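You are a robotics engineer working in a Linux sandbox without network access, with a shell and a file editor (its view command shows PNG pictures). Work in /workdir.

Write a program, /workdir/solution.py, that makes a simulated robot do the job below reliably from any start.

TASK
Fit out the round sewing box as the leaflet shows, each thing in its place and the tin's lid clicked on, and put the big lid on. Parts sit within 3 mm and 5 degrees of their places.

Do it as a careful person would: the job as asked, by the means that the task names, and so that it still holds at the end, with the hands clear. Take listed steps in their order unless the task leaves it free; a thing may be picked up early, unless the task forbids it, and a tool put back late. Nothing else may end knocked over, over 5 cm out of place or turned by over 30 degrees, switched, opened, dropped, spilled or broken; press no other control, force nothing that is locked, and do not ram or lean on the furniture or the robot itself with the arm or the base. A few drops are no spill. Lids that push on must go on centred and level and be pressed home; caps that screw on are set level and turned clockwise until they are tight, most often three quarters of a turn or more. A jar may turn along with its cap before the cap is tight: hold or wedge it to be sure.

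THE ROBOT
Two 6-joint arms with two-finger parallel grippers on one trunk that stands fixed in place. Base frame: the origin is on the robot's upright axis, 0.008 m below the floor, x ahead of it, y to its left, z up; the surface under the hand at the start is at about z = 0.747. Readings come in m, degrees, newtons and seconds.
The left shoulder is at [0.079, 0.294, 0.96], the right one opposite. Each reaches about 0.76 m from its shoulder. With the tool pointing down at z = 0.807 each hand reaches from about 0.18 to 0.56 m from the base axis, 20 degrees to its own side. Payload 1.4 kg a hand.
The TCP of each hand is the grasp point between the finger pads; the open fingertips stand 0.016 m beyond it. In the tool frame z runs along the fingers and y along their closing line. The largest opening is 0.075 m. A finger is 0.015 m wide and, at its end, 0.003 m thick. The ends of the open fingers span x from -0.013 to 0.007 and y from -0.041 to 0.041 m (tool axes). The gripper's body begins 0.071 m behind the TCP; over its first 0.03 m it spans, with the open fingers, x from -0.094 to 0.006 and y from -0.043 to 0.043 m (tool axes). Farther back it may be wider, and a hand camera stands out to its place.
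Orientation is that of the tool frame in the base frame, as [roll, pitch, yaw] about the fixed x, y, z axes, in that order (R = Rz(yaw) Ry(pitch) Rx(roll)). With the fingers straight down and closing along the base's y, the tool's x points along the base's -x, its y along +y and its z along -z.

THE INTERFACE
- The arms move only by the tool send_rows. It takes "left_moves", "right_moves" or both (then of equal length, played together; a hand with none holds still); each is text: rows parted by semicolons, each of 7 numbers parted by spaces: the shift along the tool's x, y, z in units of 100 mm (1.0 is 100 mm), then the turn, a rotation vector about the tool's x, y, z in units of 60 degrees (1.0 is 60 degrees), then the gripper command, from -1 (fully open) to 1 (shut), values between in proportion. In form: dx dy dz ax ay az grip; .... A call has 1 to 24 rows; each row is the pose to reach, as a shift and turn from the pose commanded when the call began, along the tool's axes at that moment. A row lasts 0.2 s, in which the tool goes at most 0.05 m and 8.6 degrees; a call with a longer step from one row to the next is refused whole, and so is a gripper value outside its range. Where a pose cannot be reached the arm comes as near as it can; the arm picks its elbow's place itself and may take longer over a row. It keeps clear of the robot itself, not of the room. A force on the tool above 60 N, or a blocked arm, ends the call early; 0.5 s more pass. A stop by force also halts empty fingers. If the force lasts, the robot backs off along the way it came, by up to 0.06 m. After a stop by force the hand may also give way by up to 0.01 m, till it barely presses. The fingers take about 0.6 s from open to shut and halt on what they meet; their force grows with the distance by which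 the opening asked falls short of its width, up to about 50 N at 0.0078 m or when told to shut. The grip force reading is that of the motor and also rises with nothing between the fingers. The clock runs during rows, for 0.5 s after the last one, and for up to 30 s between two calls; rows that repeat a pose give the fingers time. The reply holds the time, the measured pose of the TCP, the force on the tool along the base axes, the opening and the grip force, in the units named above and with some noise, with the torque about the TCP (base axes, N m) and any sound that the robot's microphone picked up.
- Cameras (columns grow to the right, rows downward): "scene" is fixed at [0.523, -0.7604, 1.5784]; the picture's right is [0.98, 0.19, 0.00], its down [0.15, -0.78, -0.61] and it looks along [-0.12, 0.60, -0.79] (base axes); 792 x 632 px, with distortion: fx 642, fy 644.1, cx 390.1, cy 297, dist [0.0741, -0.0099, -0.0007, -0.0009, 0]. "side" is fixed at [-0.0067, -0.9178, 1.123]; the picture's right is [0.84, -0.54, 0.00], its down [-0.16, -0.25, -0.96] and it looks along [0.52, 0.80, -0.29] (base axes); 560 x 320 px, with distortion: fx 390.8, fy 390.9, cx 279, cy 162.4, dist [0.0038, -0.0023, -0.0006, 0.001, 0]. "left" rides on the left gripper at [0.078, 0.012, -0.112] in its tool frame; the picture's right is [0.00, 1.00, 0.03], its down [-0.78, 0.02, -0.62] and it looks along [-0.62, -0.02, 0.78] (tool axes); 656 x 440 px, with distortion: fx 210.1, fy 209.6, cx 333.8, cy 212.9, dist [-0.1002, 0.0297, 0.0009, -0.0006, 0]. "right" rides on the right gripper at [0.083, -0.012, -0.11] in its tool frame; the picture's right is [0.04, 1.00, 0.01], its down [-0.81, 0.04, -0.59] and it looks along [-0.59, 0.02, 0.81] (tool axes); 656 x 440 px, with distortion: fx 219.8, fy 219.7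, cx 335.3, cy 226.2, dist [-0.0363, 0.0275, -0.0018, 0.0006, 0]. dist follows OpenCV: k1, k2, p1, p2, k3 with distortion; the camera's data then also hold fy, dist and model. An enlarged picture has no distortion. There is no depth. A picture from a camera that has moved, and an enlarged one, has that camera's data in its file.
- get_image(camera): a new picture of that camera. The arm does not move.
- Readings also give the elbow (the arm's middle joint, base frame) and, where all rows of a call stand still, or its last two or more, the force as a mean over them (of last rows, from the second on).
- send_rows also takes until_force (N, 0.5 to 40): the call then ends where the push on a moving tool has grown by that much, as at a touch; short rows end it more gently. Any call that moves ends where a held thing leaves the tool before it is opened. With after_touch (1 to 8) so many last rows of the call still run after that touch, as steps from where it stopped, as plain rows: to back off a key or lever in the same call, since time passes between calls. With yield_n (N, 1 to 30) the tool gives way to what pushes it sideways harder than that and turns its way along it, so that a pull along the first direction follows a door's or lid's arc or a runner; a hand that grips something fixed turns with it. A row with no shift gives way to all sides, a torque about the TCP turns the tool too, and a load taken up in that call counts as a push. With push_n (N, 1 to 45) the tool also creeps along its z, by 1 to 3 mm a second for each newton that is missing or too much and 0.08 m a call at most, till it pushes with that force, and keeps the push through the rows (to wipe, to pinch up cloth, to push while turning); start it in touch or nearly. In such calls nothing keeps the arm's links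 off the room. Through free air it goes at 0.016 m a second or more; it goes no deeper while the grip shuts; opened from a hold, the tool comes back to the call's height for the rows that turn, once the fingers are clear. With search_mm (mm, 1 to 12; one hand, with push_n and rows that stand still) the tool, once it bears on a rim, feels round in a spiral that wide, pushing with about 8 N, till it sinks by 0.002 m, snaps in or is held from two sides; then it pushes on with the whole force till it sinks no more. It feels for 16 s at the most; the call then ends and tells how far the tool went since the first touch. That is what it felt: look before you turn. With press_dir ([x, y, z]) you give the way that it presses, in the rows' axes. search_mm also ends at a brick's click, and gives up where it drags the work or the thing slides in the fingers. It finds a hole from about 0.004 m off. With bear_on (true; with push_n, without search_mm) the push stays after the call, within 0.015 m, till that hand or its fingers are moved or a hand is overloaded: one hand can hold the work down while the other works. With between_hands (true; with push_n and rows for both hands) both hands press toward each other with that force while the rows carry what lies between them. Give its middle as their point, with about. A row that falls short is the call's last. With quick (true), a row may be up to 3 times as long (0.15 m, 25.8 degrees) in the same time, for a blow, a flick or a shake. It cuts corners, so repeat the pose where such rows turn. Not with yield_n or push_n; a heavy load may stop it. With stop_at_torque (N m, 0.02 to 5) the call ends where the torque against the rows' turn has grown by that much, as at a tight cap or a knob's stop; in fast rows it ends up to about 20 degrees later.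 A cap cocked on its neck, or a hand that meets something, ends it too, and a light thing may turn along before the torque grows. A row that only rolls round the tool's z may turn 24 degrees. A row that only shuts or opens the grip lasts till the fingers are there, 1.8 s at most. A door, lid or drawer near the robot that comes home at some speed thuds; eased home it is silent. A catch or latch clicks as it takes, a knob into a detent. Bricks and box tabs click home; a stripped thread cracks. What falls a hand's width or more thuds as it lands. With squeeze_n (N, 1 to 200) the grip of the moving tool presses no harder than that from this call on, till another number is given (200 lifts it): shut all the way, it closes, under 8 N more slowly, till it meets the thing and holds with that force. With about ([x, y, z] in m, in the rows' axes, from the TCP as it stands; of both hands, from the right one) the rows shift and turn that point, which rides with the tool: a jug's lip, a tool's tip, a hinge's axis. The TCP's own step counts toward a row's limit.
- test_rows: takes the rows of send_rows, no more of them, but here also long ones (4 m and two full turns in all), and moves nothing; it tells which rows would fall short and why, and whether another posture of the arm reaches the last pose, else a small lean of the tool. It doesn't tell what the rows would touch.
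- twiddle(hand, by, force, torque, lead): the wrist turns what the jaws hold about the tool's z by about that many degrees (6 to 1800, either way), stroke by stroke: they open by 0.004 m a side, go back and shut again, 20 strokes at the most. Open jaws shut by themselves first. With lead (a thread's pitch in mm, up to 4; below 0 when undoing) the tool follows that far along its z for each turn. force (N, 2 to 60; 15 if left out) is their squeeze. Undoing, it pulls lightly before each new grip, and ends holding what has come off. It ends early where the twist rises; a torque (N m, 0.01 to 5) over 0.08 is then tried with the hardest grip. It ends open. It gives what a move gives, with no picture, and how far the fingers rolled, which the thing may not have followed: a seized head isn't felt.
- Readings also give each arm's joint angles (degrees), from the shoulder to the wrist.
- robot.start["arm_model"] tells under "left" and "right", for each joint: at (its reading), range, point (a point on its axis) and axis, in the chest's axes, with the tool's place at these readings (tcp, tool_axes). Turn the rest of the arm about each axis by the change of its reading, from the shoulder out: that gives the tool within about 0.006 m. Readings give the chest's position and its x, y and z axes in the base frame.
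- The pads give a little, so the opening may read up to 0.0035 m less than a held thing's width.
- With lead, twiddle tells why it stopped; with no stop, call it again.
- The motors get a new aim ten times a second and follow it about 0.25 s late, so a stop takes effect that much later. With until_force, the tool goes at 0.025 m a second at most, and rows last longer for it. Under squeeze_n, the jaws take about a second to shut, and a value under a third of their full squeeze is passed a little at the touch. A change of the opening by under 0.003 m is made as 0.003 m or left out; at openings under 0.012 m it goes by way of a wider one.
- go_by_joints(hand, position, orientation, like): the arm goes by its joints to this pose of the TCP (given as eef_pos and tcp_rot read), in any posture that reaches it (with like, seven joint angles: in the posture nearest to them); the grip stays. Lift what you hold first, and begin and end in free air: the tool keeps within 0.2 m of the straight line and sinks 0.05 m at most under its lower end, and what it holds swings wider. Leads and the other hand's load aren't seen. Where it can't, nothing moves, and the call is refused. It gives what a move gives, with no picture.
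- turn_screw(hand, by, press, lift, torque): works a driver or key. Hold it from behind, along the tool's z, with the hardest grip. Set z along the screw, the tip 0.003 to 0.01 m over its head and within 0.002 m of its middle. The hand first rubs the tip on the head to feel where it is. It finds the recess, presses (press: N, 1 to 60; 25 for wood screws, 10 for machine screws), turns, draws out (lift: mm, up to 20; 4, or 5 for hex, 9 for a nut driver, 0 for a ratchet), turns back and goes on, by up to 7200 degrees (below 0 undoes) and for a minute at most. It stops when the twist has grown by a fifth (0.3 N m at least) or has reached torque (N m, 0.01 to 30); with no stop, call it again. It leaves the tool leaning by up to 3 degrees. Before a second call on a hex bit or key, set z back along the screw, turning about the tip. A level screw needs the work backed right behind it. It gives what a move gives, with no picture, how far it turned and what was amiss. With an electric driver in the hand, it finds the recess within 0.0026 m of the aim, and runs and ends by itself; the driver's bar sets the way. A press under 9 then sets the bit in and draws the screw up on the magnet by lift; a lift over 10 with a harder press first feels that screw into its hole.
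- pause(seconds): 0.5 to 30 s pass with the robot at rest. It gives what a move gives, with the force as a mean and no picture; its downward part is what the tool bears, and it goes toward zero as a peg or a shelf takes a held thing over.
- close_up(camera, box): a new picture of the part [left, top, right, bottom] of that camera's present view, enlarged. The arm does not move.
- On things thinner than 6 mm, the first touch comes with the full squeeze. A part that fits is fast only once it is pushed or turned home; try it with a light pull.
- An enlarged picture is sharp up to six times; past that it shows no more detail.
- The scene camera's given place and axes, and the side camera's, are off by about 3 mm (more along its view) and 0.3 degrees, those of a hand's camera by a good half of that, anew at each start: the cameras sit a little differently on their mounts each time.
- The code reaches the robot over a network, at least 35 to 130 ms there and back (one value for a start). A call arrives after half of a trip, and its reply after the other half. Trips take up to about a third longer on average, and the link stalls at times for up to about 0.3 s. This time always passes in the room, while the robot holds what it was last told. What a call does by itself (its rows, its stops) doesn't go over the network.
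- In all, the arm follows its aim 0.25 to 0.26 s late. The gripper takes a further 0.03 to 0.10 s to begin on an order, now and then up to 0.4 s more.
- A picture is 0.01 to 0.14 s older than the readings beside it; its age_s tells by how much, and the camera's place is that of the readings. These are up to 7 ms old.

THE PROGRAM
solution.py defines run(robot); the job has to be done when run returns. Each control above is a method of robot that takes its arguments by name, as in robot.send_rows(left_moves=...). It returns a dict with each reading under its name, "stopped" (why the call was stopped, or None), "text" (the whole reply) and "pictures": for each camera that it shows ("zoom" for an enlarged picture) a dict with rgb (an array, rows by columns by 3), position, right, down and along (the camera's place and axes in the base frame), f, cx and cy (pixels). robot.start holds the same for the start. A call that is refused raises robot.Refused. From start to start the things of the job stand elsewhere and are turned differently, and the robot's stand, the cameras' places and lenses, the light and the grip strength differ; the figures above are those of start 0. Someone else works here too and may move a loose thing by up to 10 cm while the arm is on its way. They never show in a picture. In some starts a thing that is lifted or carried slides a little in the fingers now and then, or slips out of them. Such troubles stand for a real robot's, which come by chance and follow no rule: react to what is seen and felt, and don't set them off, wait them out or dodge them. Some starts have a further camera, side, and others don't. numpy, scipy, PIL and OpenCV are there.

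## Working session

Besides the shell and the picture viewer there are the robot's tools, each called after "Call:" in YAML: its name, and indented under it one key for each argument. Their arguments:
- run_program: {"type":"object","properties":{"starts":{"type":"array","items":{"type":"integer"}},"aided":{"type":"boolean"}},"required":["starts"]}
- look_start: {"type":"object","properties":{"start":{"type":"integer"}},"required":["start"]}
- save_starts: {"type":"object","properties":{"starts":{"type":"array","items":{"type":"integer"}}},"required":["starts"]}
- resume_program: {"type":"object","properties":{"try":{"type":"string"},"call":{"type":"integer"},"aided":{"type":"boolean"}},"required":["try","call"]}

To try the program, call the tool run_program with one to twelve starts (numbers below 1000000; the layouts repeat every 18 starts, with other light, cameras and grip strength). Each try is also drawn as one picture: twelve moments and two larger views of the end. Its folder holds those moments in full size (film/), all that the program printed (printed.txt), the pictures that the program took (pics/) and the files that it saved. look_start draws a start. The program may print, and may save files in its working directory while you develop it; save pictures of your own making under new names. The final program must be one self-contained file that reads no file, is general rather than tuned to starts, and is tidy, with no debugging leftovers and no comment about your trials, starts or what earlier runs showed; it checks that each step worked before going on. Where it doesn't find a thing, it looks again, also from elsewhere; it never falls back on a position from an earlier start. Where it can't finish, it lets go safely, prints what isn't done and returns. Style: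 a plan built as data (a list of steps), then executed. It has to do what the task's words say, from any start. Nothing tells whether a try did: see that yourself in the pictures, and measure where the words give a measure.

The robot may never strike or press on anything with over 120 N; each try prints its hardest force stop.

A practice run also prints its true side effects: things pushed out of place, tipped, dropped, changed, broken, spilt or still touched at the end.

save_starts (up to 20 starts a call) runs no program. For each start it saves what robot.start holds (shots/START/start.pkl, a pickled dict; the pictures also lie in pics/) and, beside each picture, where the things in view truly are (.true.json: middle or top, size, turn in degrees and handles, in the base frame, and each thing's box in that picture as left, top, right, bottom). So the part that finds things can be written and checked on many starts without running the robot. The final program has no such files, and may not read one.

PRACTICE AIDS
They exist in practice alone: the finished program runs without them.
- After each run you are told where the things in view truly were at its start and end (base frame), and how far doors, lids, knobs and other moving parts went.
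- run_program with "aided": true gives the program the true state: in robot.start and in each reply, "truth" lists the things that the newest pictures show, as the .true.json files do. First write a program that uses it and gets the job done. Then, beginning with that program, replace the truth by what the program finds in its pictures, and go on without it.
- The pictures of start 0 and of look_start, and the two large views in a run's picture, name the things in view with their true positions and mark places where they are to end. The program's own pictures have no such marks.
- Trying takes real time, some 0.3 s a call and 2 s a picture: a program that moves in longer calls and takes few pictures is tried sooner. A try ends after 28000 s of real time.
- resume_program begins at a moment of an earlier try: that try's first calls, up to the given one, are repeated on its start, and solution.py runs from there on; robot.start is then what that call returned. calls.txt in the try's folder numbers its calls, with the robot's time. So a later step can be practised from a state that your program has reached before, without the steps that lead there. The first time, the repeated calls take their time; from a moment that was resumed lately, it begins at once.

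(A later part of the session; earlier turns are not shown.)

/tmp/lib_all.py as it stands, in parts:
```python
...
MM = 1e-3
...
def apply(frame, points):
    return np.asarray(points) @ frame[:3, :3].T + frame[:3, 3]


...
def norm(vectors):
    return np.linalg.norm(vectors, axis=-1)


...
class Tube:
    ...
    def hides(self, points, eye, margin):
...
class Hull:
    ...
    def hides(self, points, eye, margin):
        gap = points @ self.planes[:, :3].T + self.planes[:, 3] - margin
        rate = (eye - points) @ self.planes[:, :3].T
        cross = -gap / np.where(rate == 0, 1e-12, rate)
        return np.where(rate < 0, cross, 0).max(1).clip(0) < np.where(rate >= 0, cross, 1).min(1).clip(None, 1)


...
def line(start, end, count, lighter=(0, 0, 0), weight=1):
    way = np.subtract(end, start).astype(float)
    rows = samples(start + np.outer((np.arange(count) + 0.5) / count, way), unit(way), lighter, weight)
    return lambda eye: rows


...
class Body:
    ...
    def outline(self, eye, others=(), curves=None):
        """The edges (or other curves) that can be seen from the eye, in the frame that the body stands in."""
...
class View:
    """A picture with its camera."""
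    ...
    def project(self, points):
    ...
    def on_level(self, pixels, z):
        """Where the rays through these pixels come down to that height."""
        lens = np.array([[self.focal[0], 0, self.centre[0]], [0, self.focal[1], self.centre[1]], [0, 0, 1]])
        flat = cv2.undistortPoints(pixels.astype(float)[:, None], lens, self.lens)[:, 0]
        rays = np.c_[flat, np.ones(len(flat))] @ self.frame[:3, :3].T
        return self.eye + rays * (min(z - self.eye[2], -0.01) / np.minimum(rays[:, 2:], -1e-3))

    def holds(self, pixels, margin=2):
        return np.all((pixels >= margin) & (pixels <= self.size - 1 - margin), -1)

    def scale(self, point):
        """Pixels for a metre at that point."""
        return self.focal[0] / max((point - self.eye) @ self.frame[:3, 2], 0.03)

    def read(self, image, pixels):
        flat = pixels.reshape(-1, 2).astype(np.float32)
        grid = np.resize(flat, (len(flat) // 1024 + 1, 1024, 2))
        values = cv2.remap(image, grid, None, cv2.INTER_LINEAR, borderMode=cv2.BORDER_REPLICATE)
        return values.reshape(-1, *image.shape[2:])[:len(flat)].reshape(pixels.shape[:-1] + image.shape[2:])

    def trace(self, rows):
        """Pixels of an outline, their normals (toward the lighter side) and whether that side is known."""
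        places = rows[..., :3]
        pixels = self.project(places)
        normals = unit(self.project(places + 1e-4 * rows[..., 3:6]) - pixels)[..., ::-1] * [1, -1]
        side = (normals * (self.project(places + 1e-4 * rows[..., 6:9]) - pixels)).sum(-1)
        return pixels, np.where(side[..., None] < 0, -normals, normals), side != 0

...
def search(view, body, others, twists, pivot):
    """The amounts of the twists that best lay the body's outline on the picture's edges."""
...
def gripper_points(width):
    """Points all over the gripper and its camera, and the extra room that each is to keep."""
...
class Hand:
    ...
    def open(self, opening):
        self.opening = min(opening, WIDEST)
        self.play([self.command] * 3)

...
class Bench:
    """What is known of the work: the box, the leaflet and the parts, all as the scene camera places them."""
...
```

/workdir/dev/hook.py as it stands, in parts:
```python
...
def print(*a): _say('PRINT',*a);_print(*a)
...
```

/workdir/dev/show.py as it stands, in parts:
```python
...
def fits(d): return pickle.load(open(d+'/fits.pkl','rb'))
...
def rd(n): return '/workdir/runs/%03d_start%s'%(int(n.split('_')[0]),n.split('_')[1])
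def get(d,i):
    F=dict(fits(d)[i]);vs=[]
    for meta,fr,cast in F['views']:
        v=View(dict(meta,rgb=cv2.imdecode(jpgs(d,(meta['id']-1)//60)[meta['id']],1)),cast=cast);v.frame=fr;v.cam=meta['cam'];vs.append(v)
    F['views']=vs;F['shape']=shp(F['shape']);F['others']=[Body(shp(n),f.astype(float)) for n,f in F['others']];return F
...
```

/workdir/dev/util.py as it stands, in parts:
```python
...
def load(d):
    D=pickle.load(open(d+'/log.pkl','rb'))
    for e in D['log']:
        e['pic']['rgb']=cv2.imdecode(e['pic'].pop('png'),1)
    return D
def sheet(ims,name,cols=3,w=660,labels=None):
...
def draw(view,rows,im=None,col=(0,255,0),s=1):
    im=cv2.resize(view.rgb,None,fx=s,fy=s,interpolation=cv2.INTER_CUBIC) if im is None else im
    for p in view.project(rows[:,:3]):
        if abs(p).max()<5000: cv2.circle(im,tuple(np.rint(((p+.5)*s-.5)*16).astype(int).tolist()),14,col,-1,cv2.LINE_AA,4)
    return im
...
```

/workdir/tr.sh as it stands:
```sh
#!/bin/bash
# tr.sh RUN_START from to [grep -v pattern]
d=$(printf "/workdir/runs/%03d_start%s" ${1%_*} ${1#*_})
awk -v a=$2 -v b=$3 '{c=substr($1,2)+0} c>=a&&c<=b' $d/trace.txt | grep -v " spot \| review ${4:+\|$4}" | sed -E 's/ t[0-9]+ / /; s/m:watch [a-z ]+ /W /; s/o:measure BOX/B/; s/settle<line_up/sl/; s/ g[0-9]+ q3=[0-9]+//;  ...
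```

```bash
cd /workdir; c=$(grep -m1 "PLAN tin lid" runs/009_start13/trace.txt | cut -d' ' -f1 | tr -d c); W=130 ./tr.sh 9_13 $c $((c+75)) "BOX\| B " | awk '!(/settle<pick/ && ++n%2)'
```

```text
c654 F627 m:inspect tin 0.82/196 [-42.1 -42.5 6.7] [0.0 -0.3] yaw-30.0 d[-1.4 1.0 1.0] TRUE[-42 -43 6] 0
c654 PLAN tin lid left cost 20.1 42 from [129.3 90.4 -1.4] [0.0 0.0] yaw-0.1 to [-42.1 -42.6 26.7] lean[0.0 -0.3] yaw-10.0 8
c655 l travel<pick [0.2 -0.6 2.4] F [-6 1 -1] w59.6 tip [131.6 88.0 90.2] 
c659 l settle<pick [-1.9 1.6 3.8] F [0 1 1] w59.6 tip [129.2 90.8 25.4] 
c660 F630 sight tin lid 0.90/117 [129.3 91.3 -1.0] [0.0 0.0] yaw-0.1 d[0.9 -0.4 -0.6] TRUE[127 92 0] 0
c662 l settle<pick [4.5 1.4 8.1] F [-0 1 4] w59.4 tip [136.7 89.3 15.2] 
c664 l settle<pick [12.0 0.9 10.6] F [5 1 5] w59.4 tip [138.6 88.4 13.1] 
c666 F631 sight tin lid 0.32/114 [129.5 87.7 1.7] [0.0 0.0] yaw-0.1 d[0.6 -3.5 2.7] TRUE[129 92 -1] 8
c666 PRINT tin's lid onto the tin: the tin lid isn't where it was
c667 l let_go<execute [0.3 2.4 1.0] F [-4 1 -0] w59.6 tip [133.0 89.9 78.4] 
c669 l travel<park [0.3 -0.9 -2.5] F [0 2 1] w59.6 tip [-395.0 679.0 174.8] 
c673 PLAN tin lid left cost 18.6 42 from [127.5 90.1 0.2] [0.0 0.0] yaw-0.0 to [-42.1 -42.6 26.7] lean[0.0 -0.3] yaw-20.0 8
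c675 l travel<pick [-2.7 -0.7 0.2] F [-6 1 -0] w59.6 tip [127.0 88.4 88.2] 
c678 l settle<pick [0.2 0.1 2.8] F [-3 1 1] w59.6 tip [134.4 90.8 25.6] 
c679 F646 sight tin lid 0.90/118 [132.5 94.1 -0.5] [0.0 0.0] yaw-0.0 d[0.4 2.0 0.7] TRUE[131 94 0] 0
c681 l settle<pick [1.3 0.3 3.7] F [1 -0 1] w59.6 tip [136.0 92.4 21.7] 
c683 l settle<pick [8.8 -1.2 11.6] F [1 2 6] w59.4 tip [141.5 91.1 15.7] 
c685 l settle<pick [12.3 -1.7 14.1] F [-4 3 5] w59.4 tip [142.5 91.2 13.7] 
c686 F647 sight tin lid 0.88/117 [130.7 91.0 -2.2] [0.0 0.0] yaw-0.0 d[-1.5 -3.2 -1.7] TRUE[131 94 0] 0
c688 l settle<pick [15.3 -1.1 18.0] F [-6 6 10] w59.4 tip [143.7 87.8 12.0] 
c690 l settle<pick [15.4 -1.8 18.3] F [-4 5 11] w59.4 tip [143.8 87.7 12.2] 
c691 l shut<pick [11.0 -3.8 11.8] F [-4 2 3] w48.6 tip [139.1 86.3 5.5] {'squeeze_n': 25}
c692 F648 sight tin lid 0.87/109 [132.9 89.5 -1.6] [0.0 0.0] yaw-0.0 d[2.3 -1.2 0.6] TRUE[139 99 0] 0
c693 l carry<put_down [0.5 -1.9 2.8] F [-6 2 -0] w48.6 [126.8 88.9 71.8] [1.8 -1.5] yaw-0.3 
c694 l travel<carry [-2.8 1.5 -1.5] F [4 -2 -1] w48.6 [-44.6 -40.6 78.4] [0.2 -0.7] yaw-19.8 
c697 F652 W 0.90/27 [-35.7 -30.7 78.0] [0.1 -0.4] yaw-19.8 d[-0.2 0.2 -0.3] TRUE[-37 -30 78] 0
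c698 l sl [-1.1 0.4 2.4] F [-0 -0 1] w48.6 [-32.9 -31.6 42.1] [-0.1 -0.3] yaw-19.7 
c699 l sl [-1.3 1.0 0.8] F [-3 3 0] w48.6 [-32.5 -31.2 39.2] [0.0 -0.4] yaw-19.7 
c700 l sl [-0.3 -0.4 1.7] F [-3 2 0] w48.6 [-31.3 -33.2 40.4] [-0.1 -0.3] yaw-20.0 
c701 l sl [0.6 -0.5 2.2] F [0 -0 1] w48.6 [-30.8 -32.8 40.5] [-0.2 -0.3] yaw-19.8 
c704 F655 W 0.97/22 [-32.3 -33.5 40.7] [-0.1 -0.4] yaw-19.8 d[-0.3 0.2 -0.1] TRUE[-33 -34 41] 0
c705 l sl [0.1 -1.2 2.0] F [-4 2 1] w48.6 [-31.9 -33.1 39.9] [0.1 -0.4] yaw-19.8 
c706 l sl [0.2 -1.8 2.1] F [-4 2 -0] w48.6 [-31.9 -33.1 39.9] [0.1 -0.4] yaw-19.8 
c707 l sl [0.2 -1.6 0.9] F [0 -1 1] w48.6 [-31.9 -32.6 38.6] [0.4 -0.0] yaw-20.0 
c710 F658 W 0.98/21 [-31.5 -32.6 38.6] [0.0 0.4] yaw-20.0 d[0.1 -0.2 0.0] TRUE[-32 -33 39] 0
c711 l lo [-0.5 0.1 1.8] F [-2 3 1] w48.6 [-32.4 -30.9 33.6] [0.1 0.1] yaw-20.1 
c712 l lo [2.2 -2.8 6.4] F [-4 2 2] w48.6 [-29.8 -34.6 33.2] [-0.5 0.5] yaw-20.2 
c713 l lo [4.9 -4.5 10.2] F [-2 1 6] w48.6 [-27.7 -36.2 32.1] [-0.9 1.0] yaw-20.2 
c716 F661 W 0.00/0 [-27.0 -36.0 33.3] [-1.0 1.1] yaw-20.1 d[0.0 0.0 0.0] TRUE[-27 -36 34] 0
c716 F662 W 0.00/0 [-27.0 -36.0 33.3] [-1.0 1.1] yaw-20.1 d[0.0 0.0 0.0] TRUE[-27 -36 34] 0
c716 F663 W 0.00/0 [-27.0 -36.0 33.3] [-1.0 1.1] yaw-20.1 d[0.0 0.0 0.0] TRUE[-27 -36 34] 0
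c717 l sl [-1.0 -0.1 -2.1] F [-2 0 -1] w48.6 [-33.2 -30.9 35.8] [0.3 0.0] yaw-20.2 
c718 l sl [-1.5 0.2 -2.1] F [-1 1 -1] w48.6 [-33.1 -31.1 37.6] [0.4 -0.2] yaw-20.2 
c719 l sl [-1.8 -0.1 -2.7] F [-1 1 -1] w48.6 [-32.8 -31.8 38.0] [0.0 -0.4] yaw-20.0 
c720 l sl [-0.8 -1.3 -1.4] F [-2 2 0] w48.6 [-31.6 -33.2 40.2] [-0.1 -0.2] yaw-20.0 
c723 F666 W 0.98/23 [-30.6 -31.6 39.0] [0.4 -0.9] yaw-20.0 d[0.3 0.2 -0.1] TRUE[-31 -32 38] 2
c724 l sl [-1.1 0.6 -3.9] F [3 -2 -0] w48.6 [-31.9 -30.6 37.3] [0.5 -0.8] yaw-20.1 
c725 l sl [-2.2 0.9 -4.3] F [-1 0 -1] w48.6 [-32.9 -30.8 38.1] [0.2 -0.9] yaw-19.8 
c726 l sl [-2.0 1.8 -3.7] F [3 -4 -0] w48.6 [-32.0 -30.7 39.5] [-0.0 -0.4] yaw-19.9 
c727 l sl [-0.9 0.8 -2.3] F [-1 0 0] w48.6 [-31.0 -32.6 41.0] [-0.2 -0.2] yaw-20.0 
```

```bash
cd /workdir; grep -E "^c(659|678|691) " runs/009_start13/trace.txt | cut -c1-120; ./py - <<'E'
from show import *
d=rd('9_13');Fs=fits(d)
ids=[i for i,F in enumerate(Fs) if 'watch' in F['who'] and 'divider' in F['name'] and len(F['views'])>=2]
print(ids[:3],[ [v[0]['cam'] for v in Fs[i]['views']] for i in ids[:3]])
S=pickle.load(open('/workdir/shots/0/start.pkl','rb'));import types
ims=[]
for s in (0,2,4,7):
    S=pickle.load(open(f'/workdir/shots/{s}/start.pkl','rb'));b=Bench(types.SimpleNamespace(start=S));print(s,[(h.mount[:3,3]/MM).round() for h in b.hands])
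    if 'side' not in S['pictures']: continue
    v=View(S['pictures']['side'])
    for h in b.hands:
        c=v.project(apply(h.frame,[.03,0,-.07]))
        if not v.holds(c,20): continue
        P=gripper_points(.075)[0];im=draw(v,apply(h.frame,P[:62]),s=6);x,y=(c*6).astype(int);ims.append(im[max(y-260,0):y+260,max(x-360,0):x+360])
sheet(ims[:3],'a',3,560)
E
```

```text
c659 t634 M l settle<pick lag [-1.9 1.6 3.8] F [0 1 1] w59.6 g0 q3=44 tip [129.2 90.8 25.4] 
c678 t664 M l settle<pick lag [0.2 0.1 2.8] F [-3 1 1] w59.6 g0 q3=46 tip [134.4 90.8 25.6] 
c691 t676 M l shut<pick lag [11.0 -3.8 11.8] F [-4 2 3] w48.6 g21 q3=44 tip [139.1 86.3 5.5] {'squeeze_n': 25}
[180, 181, 182] [['left', 'scene', 'right'], ['left', 'scene', 'right'], ['scene', 'right', 'left']]
0 [array([  78.,   12., -112.]), array([  83.,  -11., -112.])]
2 [array([  81.,   13., -108.]), array([  81.,   -9., -112.])]
4 [array([  85.,   14., -112.]), array([  88.,  -10., -113.])]
7 [array([  82.,    2., -110.]), array([  87.,   -3., -113.])]
```

View /workdir/v/a.png

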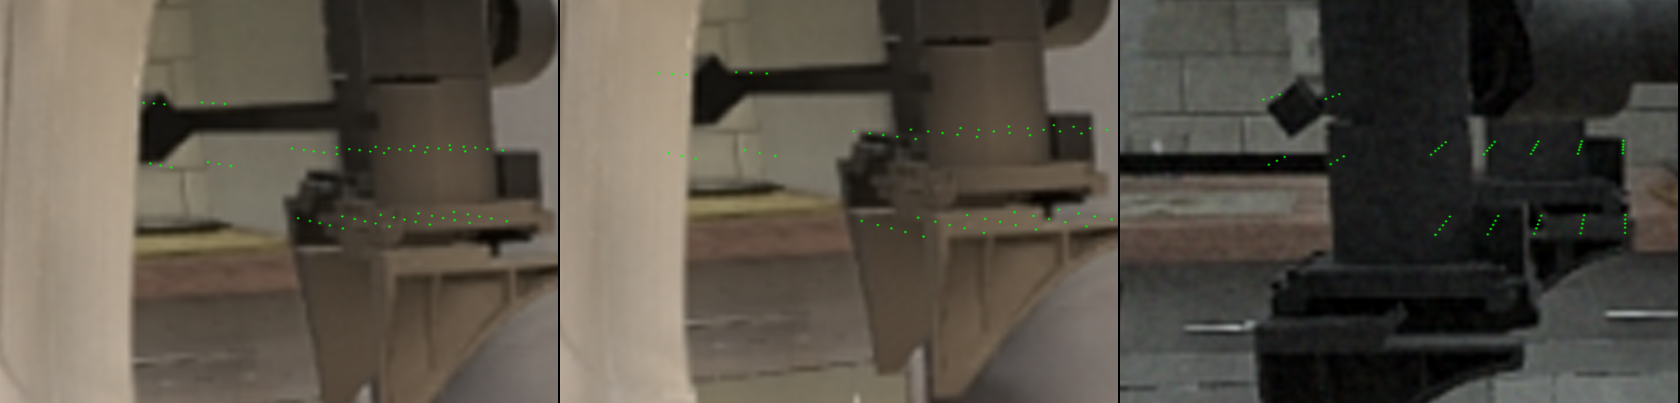

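```bash
cd /workdir; ./py - <<'E'
from show import *
ims=[]
for r in ('9_13','9_2','9_4','9_5'):
  d=rd(r);Fs=fits(d);n=0
  for i in [i for i,F in enumerate(Fs) if 'watch' in F['who'] and len(F['views'])==3][::9]:
    F=get(d,i);V={v.cam:v for v in F['views']}
    for a,b in (('left','right'),('right','left'),('left','scene'),('right','scene')):
        c=V[b].project(V[a].eye)
        if V[b].holds(c,15) and (V[a].eye-V[b].eye)@V[b].frame[:3,2]>0 and n<2:
            k=V[b].scale(V[a].eye)/1000;s=int(round(5/k));im=cv2.resize((255*(V[b].rgb/255.)**.6).astype('u1'),None,fx=s,fy=s,interpolation=cv2.INTER_CUBIC)
            C=np.array(list(itertools.product((-10,10),repeat=3)));p=(V[b].project(apply(V[a].frame,C*MM))+.5)*s
            for u,w in itertools.combinations(range(8),2):
                if (C[u]!=C[w]).sum()==1: cv2.line(im,tuple(p[u].astype(int).tolist()),tuple(p[w].astype(int).tolist()),(255,0,0) if C[u,2]+C[w,2]>0 else (0,255,0),1)
            x,y=(c*s).astype(int);ims.append(im[max(y-140,0):y+140,max(x-200,0):x+200]);n+=1
print(len(ims));sheet(ims[:8],'a',4,400)
E
```

```text
6
```

View /workdir/v/a.png

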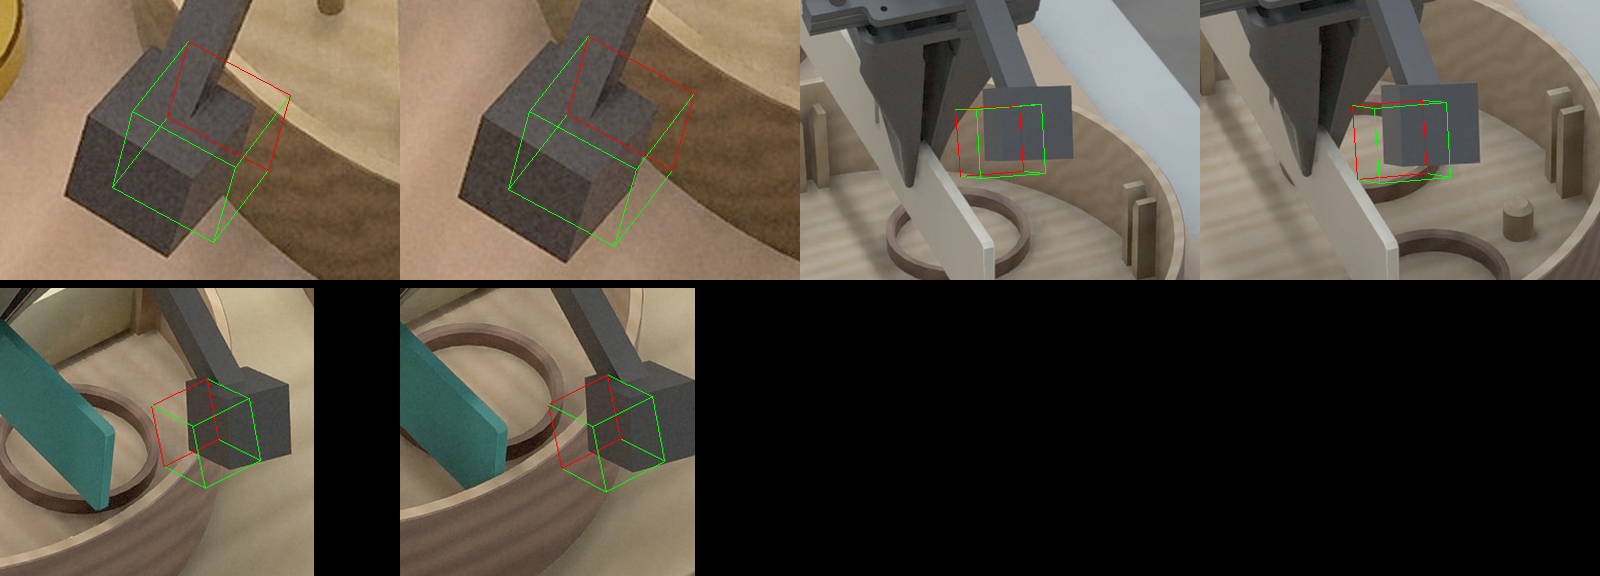

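```bash
cd /workdir; cat > dev/slides.py <<'E'
import re,glob,sys,numpy as np
for d in sorted(glob.glob('/workdir/runs/%s_*/trace.txt'%sys.argv[1])):
    L=open(d).read().split('\n');out=[]
    for i,l in enumerate(L):
        m=re.search(r'^(c\d+) .* m:watch ([a-z ]+) ([\d.]+)/(\d+) \[(.*?)\] lean\[(.*?)\] .* d\[(.*?)\]',l)
        if m and 'm:watch' not in L[i+1]:
            dd=np.array(m[7].split(),float);ln=np.array(m[6].split(),float)
            if np.linalg.norm(dd)>float(sys.argv[2]) or np.linalg.norm(ln)>3.5: out.append('%s %s z%.0f d%s l%.0f'%(m[1],m[2][:7],float(m[5].split()[2]),dd.round().astype(int),np.linalg.norm(ln)))
    print(d.split('/')[-2],'; '.join(out[:9]))
E
./py slides.py '00[89]' 2.2
```

```text
008_start1 c133 teal di z78 d[-3  0  0] l0
008_start10 c50 cream d z86 d[1 2 3] l1; c191 red ree z79 d[-2  0  2] l0
008_start14 
008_start16 c509 pincush z80 d[-1  2  2] l0; c559 tin z16 d[ 4  3 -1] l6
008_start8 c50 cream d z68 d[-6  0 -9] l11; c116 cream d z6 d[ 0  1 -2] l0; c141 teal di z84 d[-1  0  2] l1; c179 teal di z72 d[-6  0 -6] l7; c495 thimble z76 d[ 0  1 -2] l1
009_start11 
009_start13 c53 cream d z82 d[0 2 2] l1; c123 teal di z79 d[-4  0  0] l4; c642 tin z18 d[-2  2 -1] l4
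009_start2 c108 teal di z82 d[-1  0  2] l1
009_start26 c89 cream d z83 d[ 0 -3  6] l1; c171 teal di z0 d[-3  0 -1] l1; c222 teal di z81 d[-1 -1  4] l1
009_start3 c46 cream d z84 d[-2  0  4] l1
009_start4 c50 cream d z83 d[1 1 2] l1; c129 teal di z83 d[-1  1  3] l1; c568 tin z14 d[-2  4 -2] l8; c574 tin z18 d[ 0 -3  2] l7; c581 tin z22 d[ 1 -3  2] l7; c587 tin z18 d[-2  1 -1] l4
009_start5 c564 tin z81 d[ 0  3 -1] l1
009_start7 c641 tin z81 d[-2  0  1] l1; c652 tin z18 d[-2  2  0] l1
009_start9 c304 purple  z34 d[-1  2  0] l5
```

```bash
cd /workdir; grep "PLAN tin " runs/009_start4/trace.txt | cut -c1-150; W=125 ./tr.sh 9_4 560 596 "BOX\| B \| sl "; W=125 ./tr.sh 9_9 296 312 "BOX\| B \| sl "
```

```text
c545 t574 PLAN tin left cost 0.7 tilt 27 from [96.7 198.3 -2.2] lean[0.0 0.0] yaw-0.3 to [-42.4 -42.4 6.0] lean[0.0 0.0] yaw-40.0 7
c599 t622 PLAN tin lid left cost 1.1 tilt 27 from [136.0 113.9 -2.5] lean[0.0 0.0] yaw-0.3 to [-41.9 -41.3 26.8] lean[0.2 -0.7] yaw-20.1 8
c562 F524 W 0.68/188 [-44.3 -40.6 81.6] [0.2 -0.2] yaw-39.7 d[-0.7 0.7 0.3] TRUE[-44 -40 82] 0
c562 F525 W 0.68/189 [-44.3 -40.6 81.6] [0.3 -0.3] yaw-39.7 d[-0.7 0.7 0.3] TRUE[-44 -40 82] 0
c562 F526 W 0.67/188 [-44.3 -40.6 81.6] [0.6 -0.4] yaw-39.7 d[-0.7 0.7 0.3] TRUE[-44 -40 82] 0
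c563 l sl [-1.1 0.8 1.7] F [-1 1 1] w46.5 [-43.5 -41.3 19.7] [0.2 -0.4] yaw-39.7 
c564 l sl [-2.7 1.0 -0.0] F [-4 4 1] w46.5 [-44.5 -41.5 17.1] [0.1 -0.4] yaw-40.0 
c565 l sl [-1.8 1.3 -0.6] F [-3 3 -2] w46.5 [-42.6 -41.7 16.9] [0.0 -0.1] yaw-39.9 
c568 F529 W 0.63/68 [-44.1 -40.4 15.0] [1.3 -3.1] yaw-39.9 d[-1.0 1.3 -0.7] TRUE[-43 -41 16] 0
c568 F530 W 0.67/71 [-45.3 -37.5 14.1] [2.1 -8.1] yaw-39.7 d[-2.4 4.1 -1.7] TRUE[-43 -41 16] 0
c569 l sl [-1.8 2.1 -3.6] F [2 -5 -2] w46.5 [-42.6 -40.8 14.0] [0.2 -0.3] yaw-40.2 
c570 l sl [-1.8 2.0 -4.4] F [2 -4 -2] w46.5 [-42.4 -41.8 15.2] [-0.1 -0.0] yaw-40.1 
c571 l sl [-1.8 1.2 -3.6] F [-0 0 -2] w46.5 [-42.5 -43.0 17.4] [-0.1 0.2] yaw-40.3 
c574 F533 W 0.56/67 [-42.9 -44.1 15.6] [-0.5 1.6] yaw-40.2 d[0.2 -1.0 -0.1] TRUE[-42 -44 14] 9
c574 F534 W 0.58/66 [-43.2 -42.3 15.9] [0.6 -1.3] yaw-40.3 d[-0.3 0.8 0.2] TRUE[-42 -44 14] 9
c574 F535 W 0.66/63 [-43.3 -46.0 17.5] [2.9 6.4] yaw-40.1 d[-0.1 -2.9 1.8] TRUE[-42 -44 14] 9
c575 l sl [-1.8 0.4 0.0] F [-2 3 -0] w46.5 [-42.5 -44.1 20.8] [-0.2 0.6] yaw-40.1 
c576 l sl [-2.0 -0.2 0.7] F [-3 4 0] w46.5 [-42.8 -43.8 20.2] [0.1 0.1] yaw-40.2 
c577 l sl [-1.4 -0.6 1.1] F [-3 4 -1] w46.5 [-42.1 -43.6 19.6] [0.1 0.1] yaw-40.1 
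c578 l sl [-1.4 -0.3 1.1] F [0 -0 0] w46.5 [-42.3 -42.6 18.7] [0.2 0.0] yaw-40.1 
c581 F538 W 0.58/71 [-42.5 -41.9 19.8] [1.1 -1.8] yaw-40.1 d[-0.6 0.9 0.1] TRUE[-40 -43 19] 7
c581 F539 W 0.62/67 [-40.8 -44.4 21.8] [-0.6 3.4] yaw-40.0 d[1.3 -1.3 2.1] TRUE[-40 -43 19] 7
c581 F540 W 0.63/65 [-41.1 -46.2 21.5] [1.9 6.8] yaw-39.8 d[1.2 -3.3 1.8] TRUE[-40 -43 19] 7
c582 l sl [-1.6 -1.0 0.8] F [-2 3 0] w46.5 [-42.3 -43.4 18.4] [-0.3 0.3] yaw-39.9 
c583 l sl [-1.5 -1.4 0.9] F [0 0 1] w46.5 [-42.2 -43.3 18.4] [-0.3 0.3] yaw-39.8 
c584 l sl [-1.6 -1.3 1.1] F [-2 4 0] w46.5 [-42.5 -42.8 18.4] [0.1 -0.1] yaw-39.8 
c587 F543 W 0.55/71 [-41.1 -43.1 18.2] [-0.4 1.1] yaw-39.7 d[0.3 -0.9 -0.0] TRUE[-40 -41 18] 3
c587 F544 W 0.58/67 [-41.7 -40.5 18.0] [1.1 -1.2] yaw-39.7 d[-0.6 1.5 -0.1] TRUE[-40 -41 18] 3
c587 F545 W 0.62/73 [-42.9 -41.4 17.6] [4.4 -0.1] yaw-39.8 d[-1.7 0.6 -0.6] TRUE[-40 -41 18] 3
c588 l lo [-0.8 -0.6 0.5] F [-3 4 -1] w46.5 [-41.7 -42.1 11.9] [0.0 0.0] yaw-40.0 
c589 l lo [-1.3 -0.6 1.7] F [-3 4 -0] w46.5 [-42.4 -42.2 8.0] [0.1 -0.0] yaw-40.1 
c590 l lo [-2.0 -1.2 3.1] F [-2 4 4] w46.5 [-43.2 -42.8 5.4] [0.2 -0.0] yaw-40.1 
c593 F548 W 0.62/43 [-42.1 -42.8 6.7] [-0.0 1.0] yaw-40.1 d[0.4 -0.3 0.6] TRUE[-41 -41 6] 2
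c593 F549 W 0.74/45 [-42.7 -40.4 6.1] [1.4 -2.2] yaw-40.1 d[-0.4 2.0 0.1] TRUE[-41 -41 6] 2
c594 l open<let_go [-2.1 -1.1 2.7] F [-2 4 1] w52.5 tip [-41.3 -43.1 19.9] 
c595 l let_go<put_down [-1.6 -1.1 -2.1] F [1 -1 -1] w52.5 tip [-41.6 -43.2 47.2] 
c596 l let_go<put_down [-1.8 -1.1 -2.1] F [-1 1 -1] w52.5 tip [-41.9 -43.3 82.7] 
c296 l carry<put_down [0.6 -0.6 -1.4] F [-0 0 -2] w24.8 [20.6 299.7 77.5] [0.2 0.0] yaw0.1 
c297 l travel<carry [1.6 -0.9 2.0] F [-6 4 -1] w24.4 [69.4 -22.9 82.0] [-0.3 0.1] yaw-59.8 
c300 F382 W 0.00/0 [68.9 -23.3 82.0] [-0.3 0.1] yaw-59.9 d[0.0 0.0 0.0] TRUE[67 -23 81] 5
c300 F383 W 0.00/0 [68.9 -23.3 82.0] [-0.3 0.1] yaw-59.9 d[0.0 0.0 0.0] TRUE[67 -23 81] 5
c300 F384 W 0.00/0 [68.9 -23.3 82.0] [-0.3 0.1] yaw-59.9 d[0.0 0.0 0.0] TRUE[67 -23 81] 5
c301 l sl [0.2 -0.1 2.1] F [0 0 2] w24.4 [67.7 -21.7 33.1] [0.1 -0.4] yaw-59.8 
c304 F387 W 0.68/84 [66.3 -21.5 33.7] [1.5 -2.3] yaw-59.9 d[-0.7 0.9 -0.3] TRUE[66 -22 32] 5
c304 F388 W 0.89/84 [65.8 -20.7 34.0] [2.9 -4.3] yaw-59.9 d[-1.1 1.7 0.0] TRUE[66 -22 32] 5
c305 l sl [0.1 1.1 -2.9] F [6 -2 -1] w24.4 [67.2 -20.3 28.1] [0.5 -0.5] yaw-60.1 
c306 l sl [0.2 0.1 -2.7] F [6 -2 -0] w24.4 [67.7 -22.1 29.7] [-0.0 -0.4] yaw-60.1 
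c309 F391 W 0.90/76 [67.6 -21.2 28.7] [0.1 -0.4] yaw-60.2 d[-0.4 0.2 0.1] TRUE[67 -21 28] 0
c310 l sl [0.1 0.6 -3.6] F [4 -1 -2] w24.4 [67.5 -21.7 28.8] [0.0 -0.3] yaw-60.2 
c311 l sl [-0.2 0.1 -3.5] F [1 1 -2] w24.4 [67.3 -22.3 30.0] [-0.1 -0.2] yaw-60.2 
```

```bash
cd /workdir; grep -E " F(522|523|527|528) " runs/009_start4/trace.txt | cut -c1-100; grep -m2 "sight tin \|sight pincush" runs/009_start4/trace.txt | cut -c1-60;  grep -m1 "sight tin " runs/009_start4/trace.txt | cut -c1-60; ./py show.py 9_4 526 530 528 $(grep -m1 "sight pincush" runs/009_start4/trace.txt | cut -d' ' -f3 | tr -d F) 3x520
```

```text
c560 t593 F522 follow_box BOX 0.85/180 corr [0.2 1.2 0.0 0.0 0.0 -0.2]
c562 t593 F523 o:measure BOX 0.78/261 corr [-0.9 -0.8 0.5 0.1 -0.0 -0.1]
c566 t598 F527 follow_box BOX 0.73/135 corr [0.1 0.8 0.0 0.0 0.0 -0.1]
c568 t598 F528 o:measure BOX 0.70/198 corr [-0.8 -0.3 -1.2 0.1 0.1 -0.2]
c509 t542 F494 sight pincushion 0.65/116 [102.4 290.3 0.5] l
c514 t547 F495 sight pincushion 0.59/115 [102.1 290.5 1.3] l
c550 t580 F519 sight tin 0.78/123 [95.9 201.5 -0.7] lean[0.0
```

View /workdir/v/a.png

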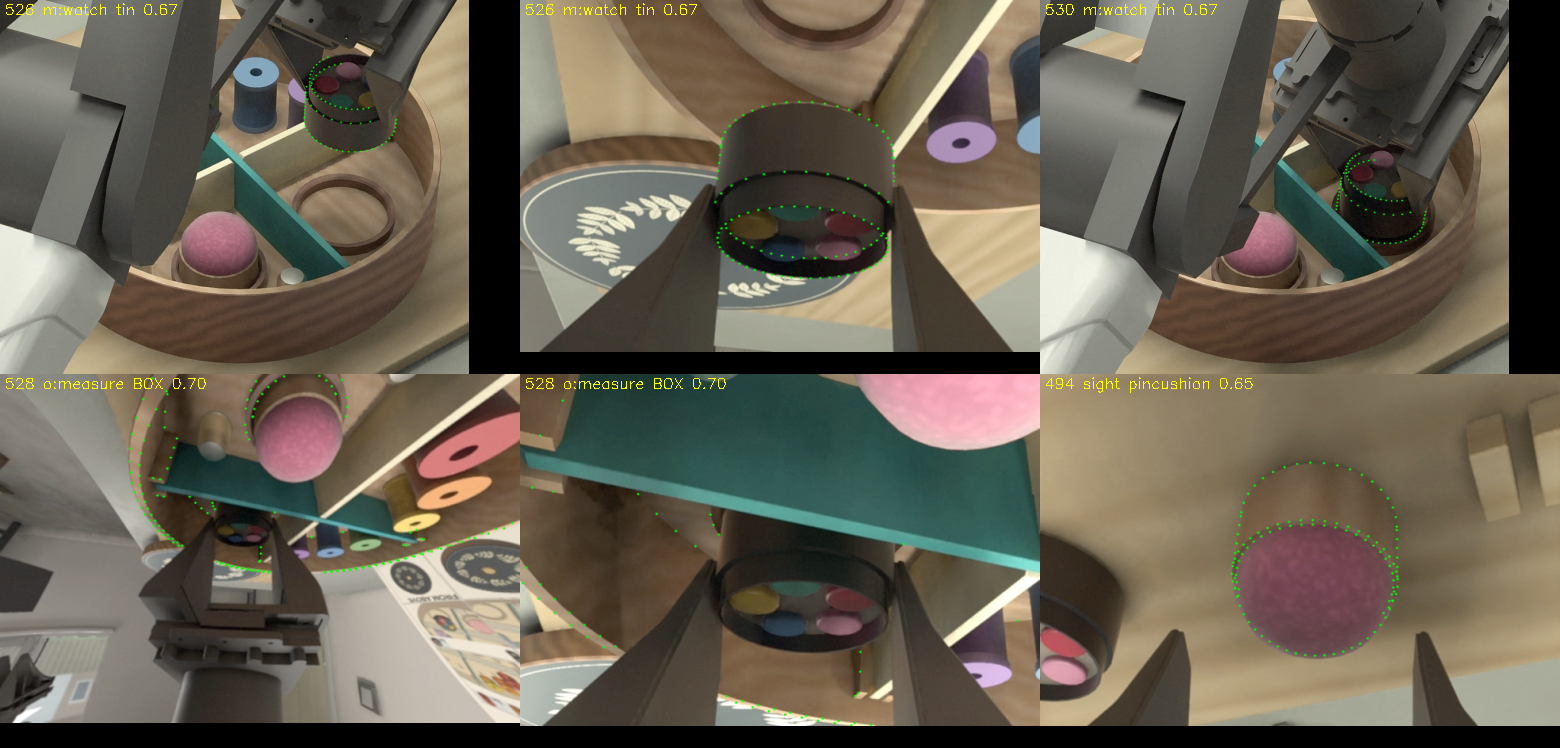

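```bash
cd /workdir; for d in runs/009_start{2,3,4,5,7} runs/008_start{1,10,16}; do grep -B1 -A1 "heard: snap" $d/trace.txt | grep -o "F \[[^]]*\]" | tr '\n' ' '; grep "inspect tin lid" $d/trace.txt | sed -E 's/.*tin lid //; s/yaw.*TRUE/T/' | tr '\n' '|'; echo; done | cut -c1-260; c=$(grep "PLAN big" runs/009_start4/trace.txt | cut -d' ' -f1 | tr -d c); W=120 ./tr.sh 9_4 $((c+30)) $((c+60)) "BOX\| sl "
```

```text
F [3 1 15] F [2 0 23] 0.87/243 [-41.0 -42.5 27.3] lean[0.0 0.0] T[-41 -42 27] tilt 0|0.89/242 [-42.1 -42.9 26.0] lean[-0.1 -0.2] T[-43 -43 26] tilt 0|
F [-0 0 1] F [2 -1 6] 0.89/72 [-41.2 -43.4 26.6] lean[-0.3 -0.2] T[-42 -42 27] tilt 0|0.90/237 [-41.7 -43.1 26.0] lean[-0.1 -0.1] T[-42 -43 26] tilt 0|
F [2 -0 9] F [3 1 18] 0.90/232 [-42.0 -41.2 27.3] lean[0.3 0.0] T[-42 -41 28] tilt 0|0.89/254 [-42.1 -41.7 26.0] lean[0.3 0.2] T[-42 -41 27] tilt 0|
F [1 -1 1] F [-3 -2 14] 0.88/229 [-41.7 -41.5 25.8] lean[-0.4 -0.1] T[-42 -41 26] tilt 0|0.90/260 [-42.8 -42.0 25.9] lean[-0.1 0.1] T[-43 -42 26] tilt 0|
F [-0 -1 2] F [-1 -0 4] 0.89/230 [-41.6 -43.3 27.2] lean[-0.1 -0.0] T[-42 -43 27] tilt 0|0.88/194 [-41.7 -43.2 26.1] lean[0.2 0.1] T[-42 -43 26] tilt 0|
F [1 1 30] F [4 1 38] 0.90/126 [-42.0 -43.7 27.5] lean[-0.1 0.1] T[-42 -43 27] tilt 0|0.90/274 [-42.9 -43.3 26.1] lean[-0.0 -0.1] T[-43 -43 26] tilt 0|
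F [-1 0 1] F [-3 -1 9] 0.83/221 [-42.2 -41.6 25.9] lean[0.3 0.1] T[-42 -42 26] tilt 0|0.87/245 [-43.4 -41.9 26.0] lean[-0.1 -0.2] T[-43 -43 26] tilt 0|
F [1 1 8] F [0 -0 19] 0.90/248 [-41.4 -42.6 27.3] lean[0.0 -0.2] T[-42 -43 27] tilt 0|0.88/247 [-41.7 -42.8 26.1] lean[-0.2 -0.1] T[-42 -43 26] tilt 0|
c686 F598 W 0.84/436 [-0.4 0.1 56.9] [-0.0 0.2] yaw39.5 d[-0.1 0.1 -0.0] TRUE[0 0 57] 0
c687 r lo [-1.3 -1.3 -0.2] F [0 1 0] w24.6 [-0.3 -0.6 51.2] [0.0 0.1] yaw39.4 
c688 r lo [-1.5 -1.4 0.1] F [0 0 0] w24.6 [-0.4 -0.5 46.4] [0.0 0.1] yaw39.4 
c692 F601 W 0.84/437 [-0.4 -0.1 46.6] [-0.0 0.1] yaw39.4 d[-0.0 0.4 0.2] TRUE[0 0 47] 0
c693 r lo [-1.7 -1.5 1.3] F [-1 1 0] w24.6 [-0.5 -0.5 42.7] [-0.0 0.1] yaw39.3 
c694 r lo [-1.4 -1.8 2.2] F [0 2 6] w24.6 [-0.1 -0.8 39.5] [-0.0 0.1] yaw39.3 
c698 F604 W 0.83/438 [-0.1 -0.6 39.5] [-0.0 0.1] yaw39.3 d[-0.1 0.2 0.0] TRUE[-0 -1 40] 0
c699 r open<let_go [-1.0 -0.9 -0.1] F [-3 -2 -0] w30.6 tip [-0.6 -1.8 61.1] 
c700 r let_go<put_down [0.3 -0.1 -2.0] F [1 0 -1] w30.6 tip [1.1 -0.9 89.4] 
c701 r let_go<put_down [-0.2 -0.1 0.2] F [-4 -2 0] w30.6 tip [2.5 0.2 90.0] 
c705 F607 m:inspect big lid 0.83/483 [-0.1 -0.7 39.6] [-0.0 0.1] yaw39.3 d[-0.0 -0.1 0.1] TRUE[-0 -1 40] 0
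c705 PRINT The box is fitted out and closed.
c706 l travel<park [0.2 -1.2 0.0] F [0 0 1] w54.0 tip [-284.9 756.1 189.0] 
c708 r travel<park [-0.5 -1.3 -3.9] F [0 -2 0] w30.6 tip [-421.3 -473.9 185.0] 
```

```bash
cd /workdir
./py - <<'E'
from show import *
ims=[]
for r,i in (('9_26',260),('9_26',201)):
    F=get(rd(r),i);v=F['views'][0];im=draw(v,Body(F['shape'],F['guess']).outline(v.eye,F['others']),v.rgb.copy())
    g=np.mgrid[:v.size[0]:12,:v.size[1]:12].reshape(2,-1).T;P=v.on_level(g,.76);h=np.any([o.hides(P,v.eye,0) for o in F['others'] if not o.shape.edges],0)
    ims.append(draw(v,P[h],im,(255,0,0)))
sheet(ims,'a',2,700)
E
```

```text
(no output)
```

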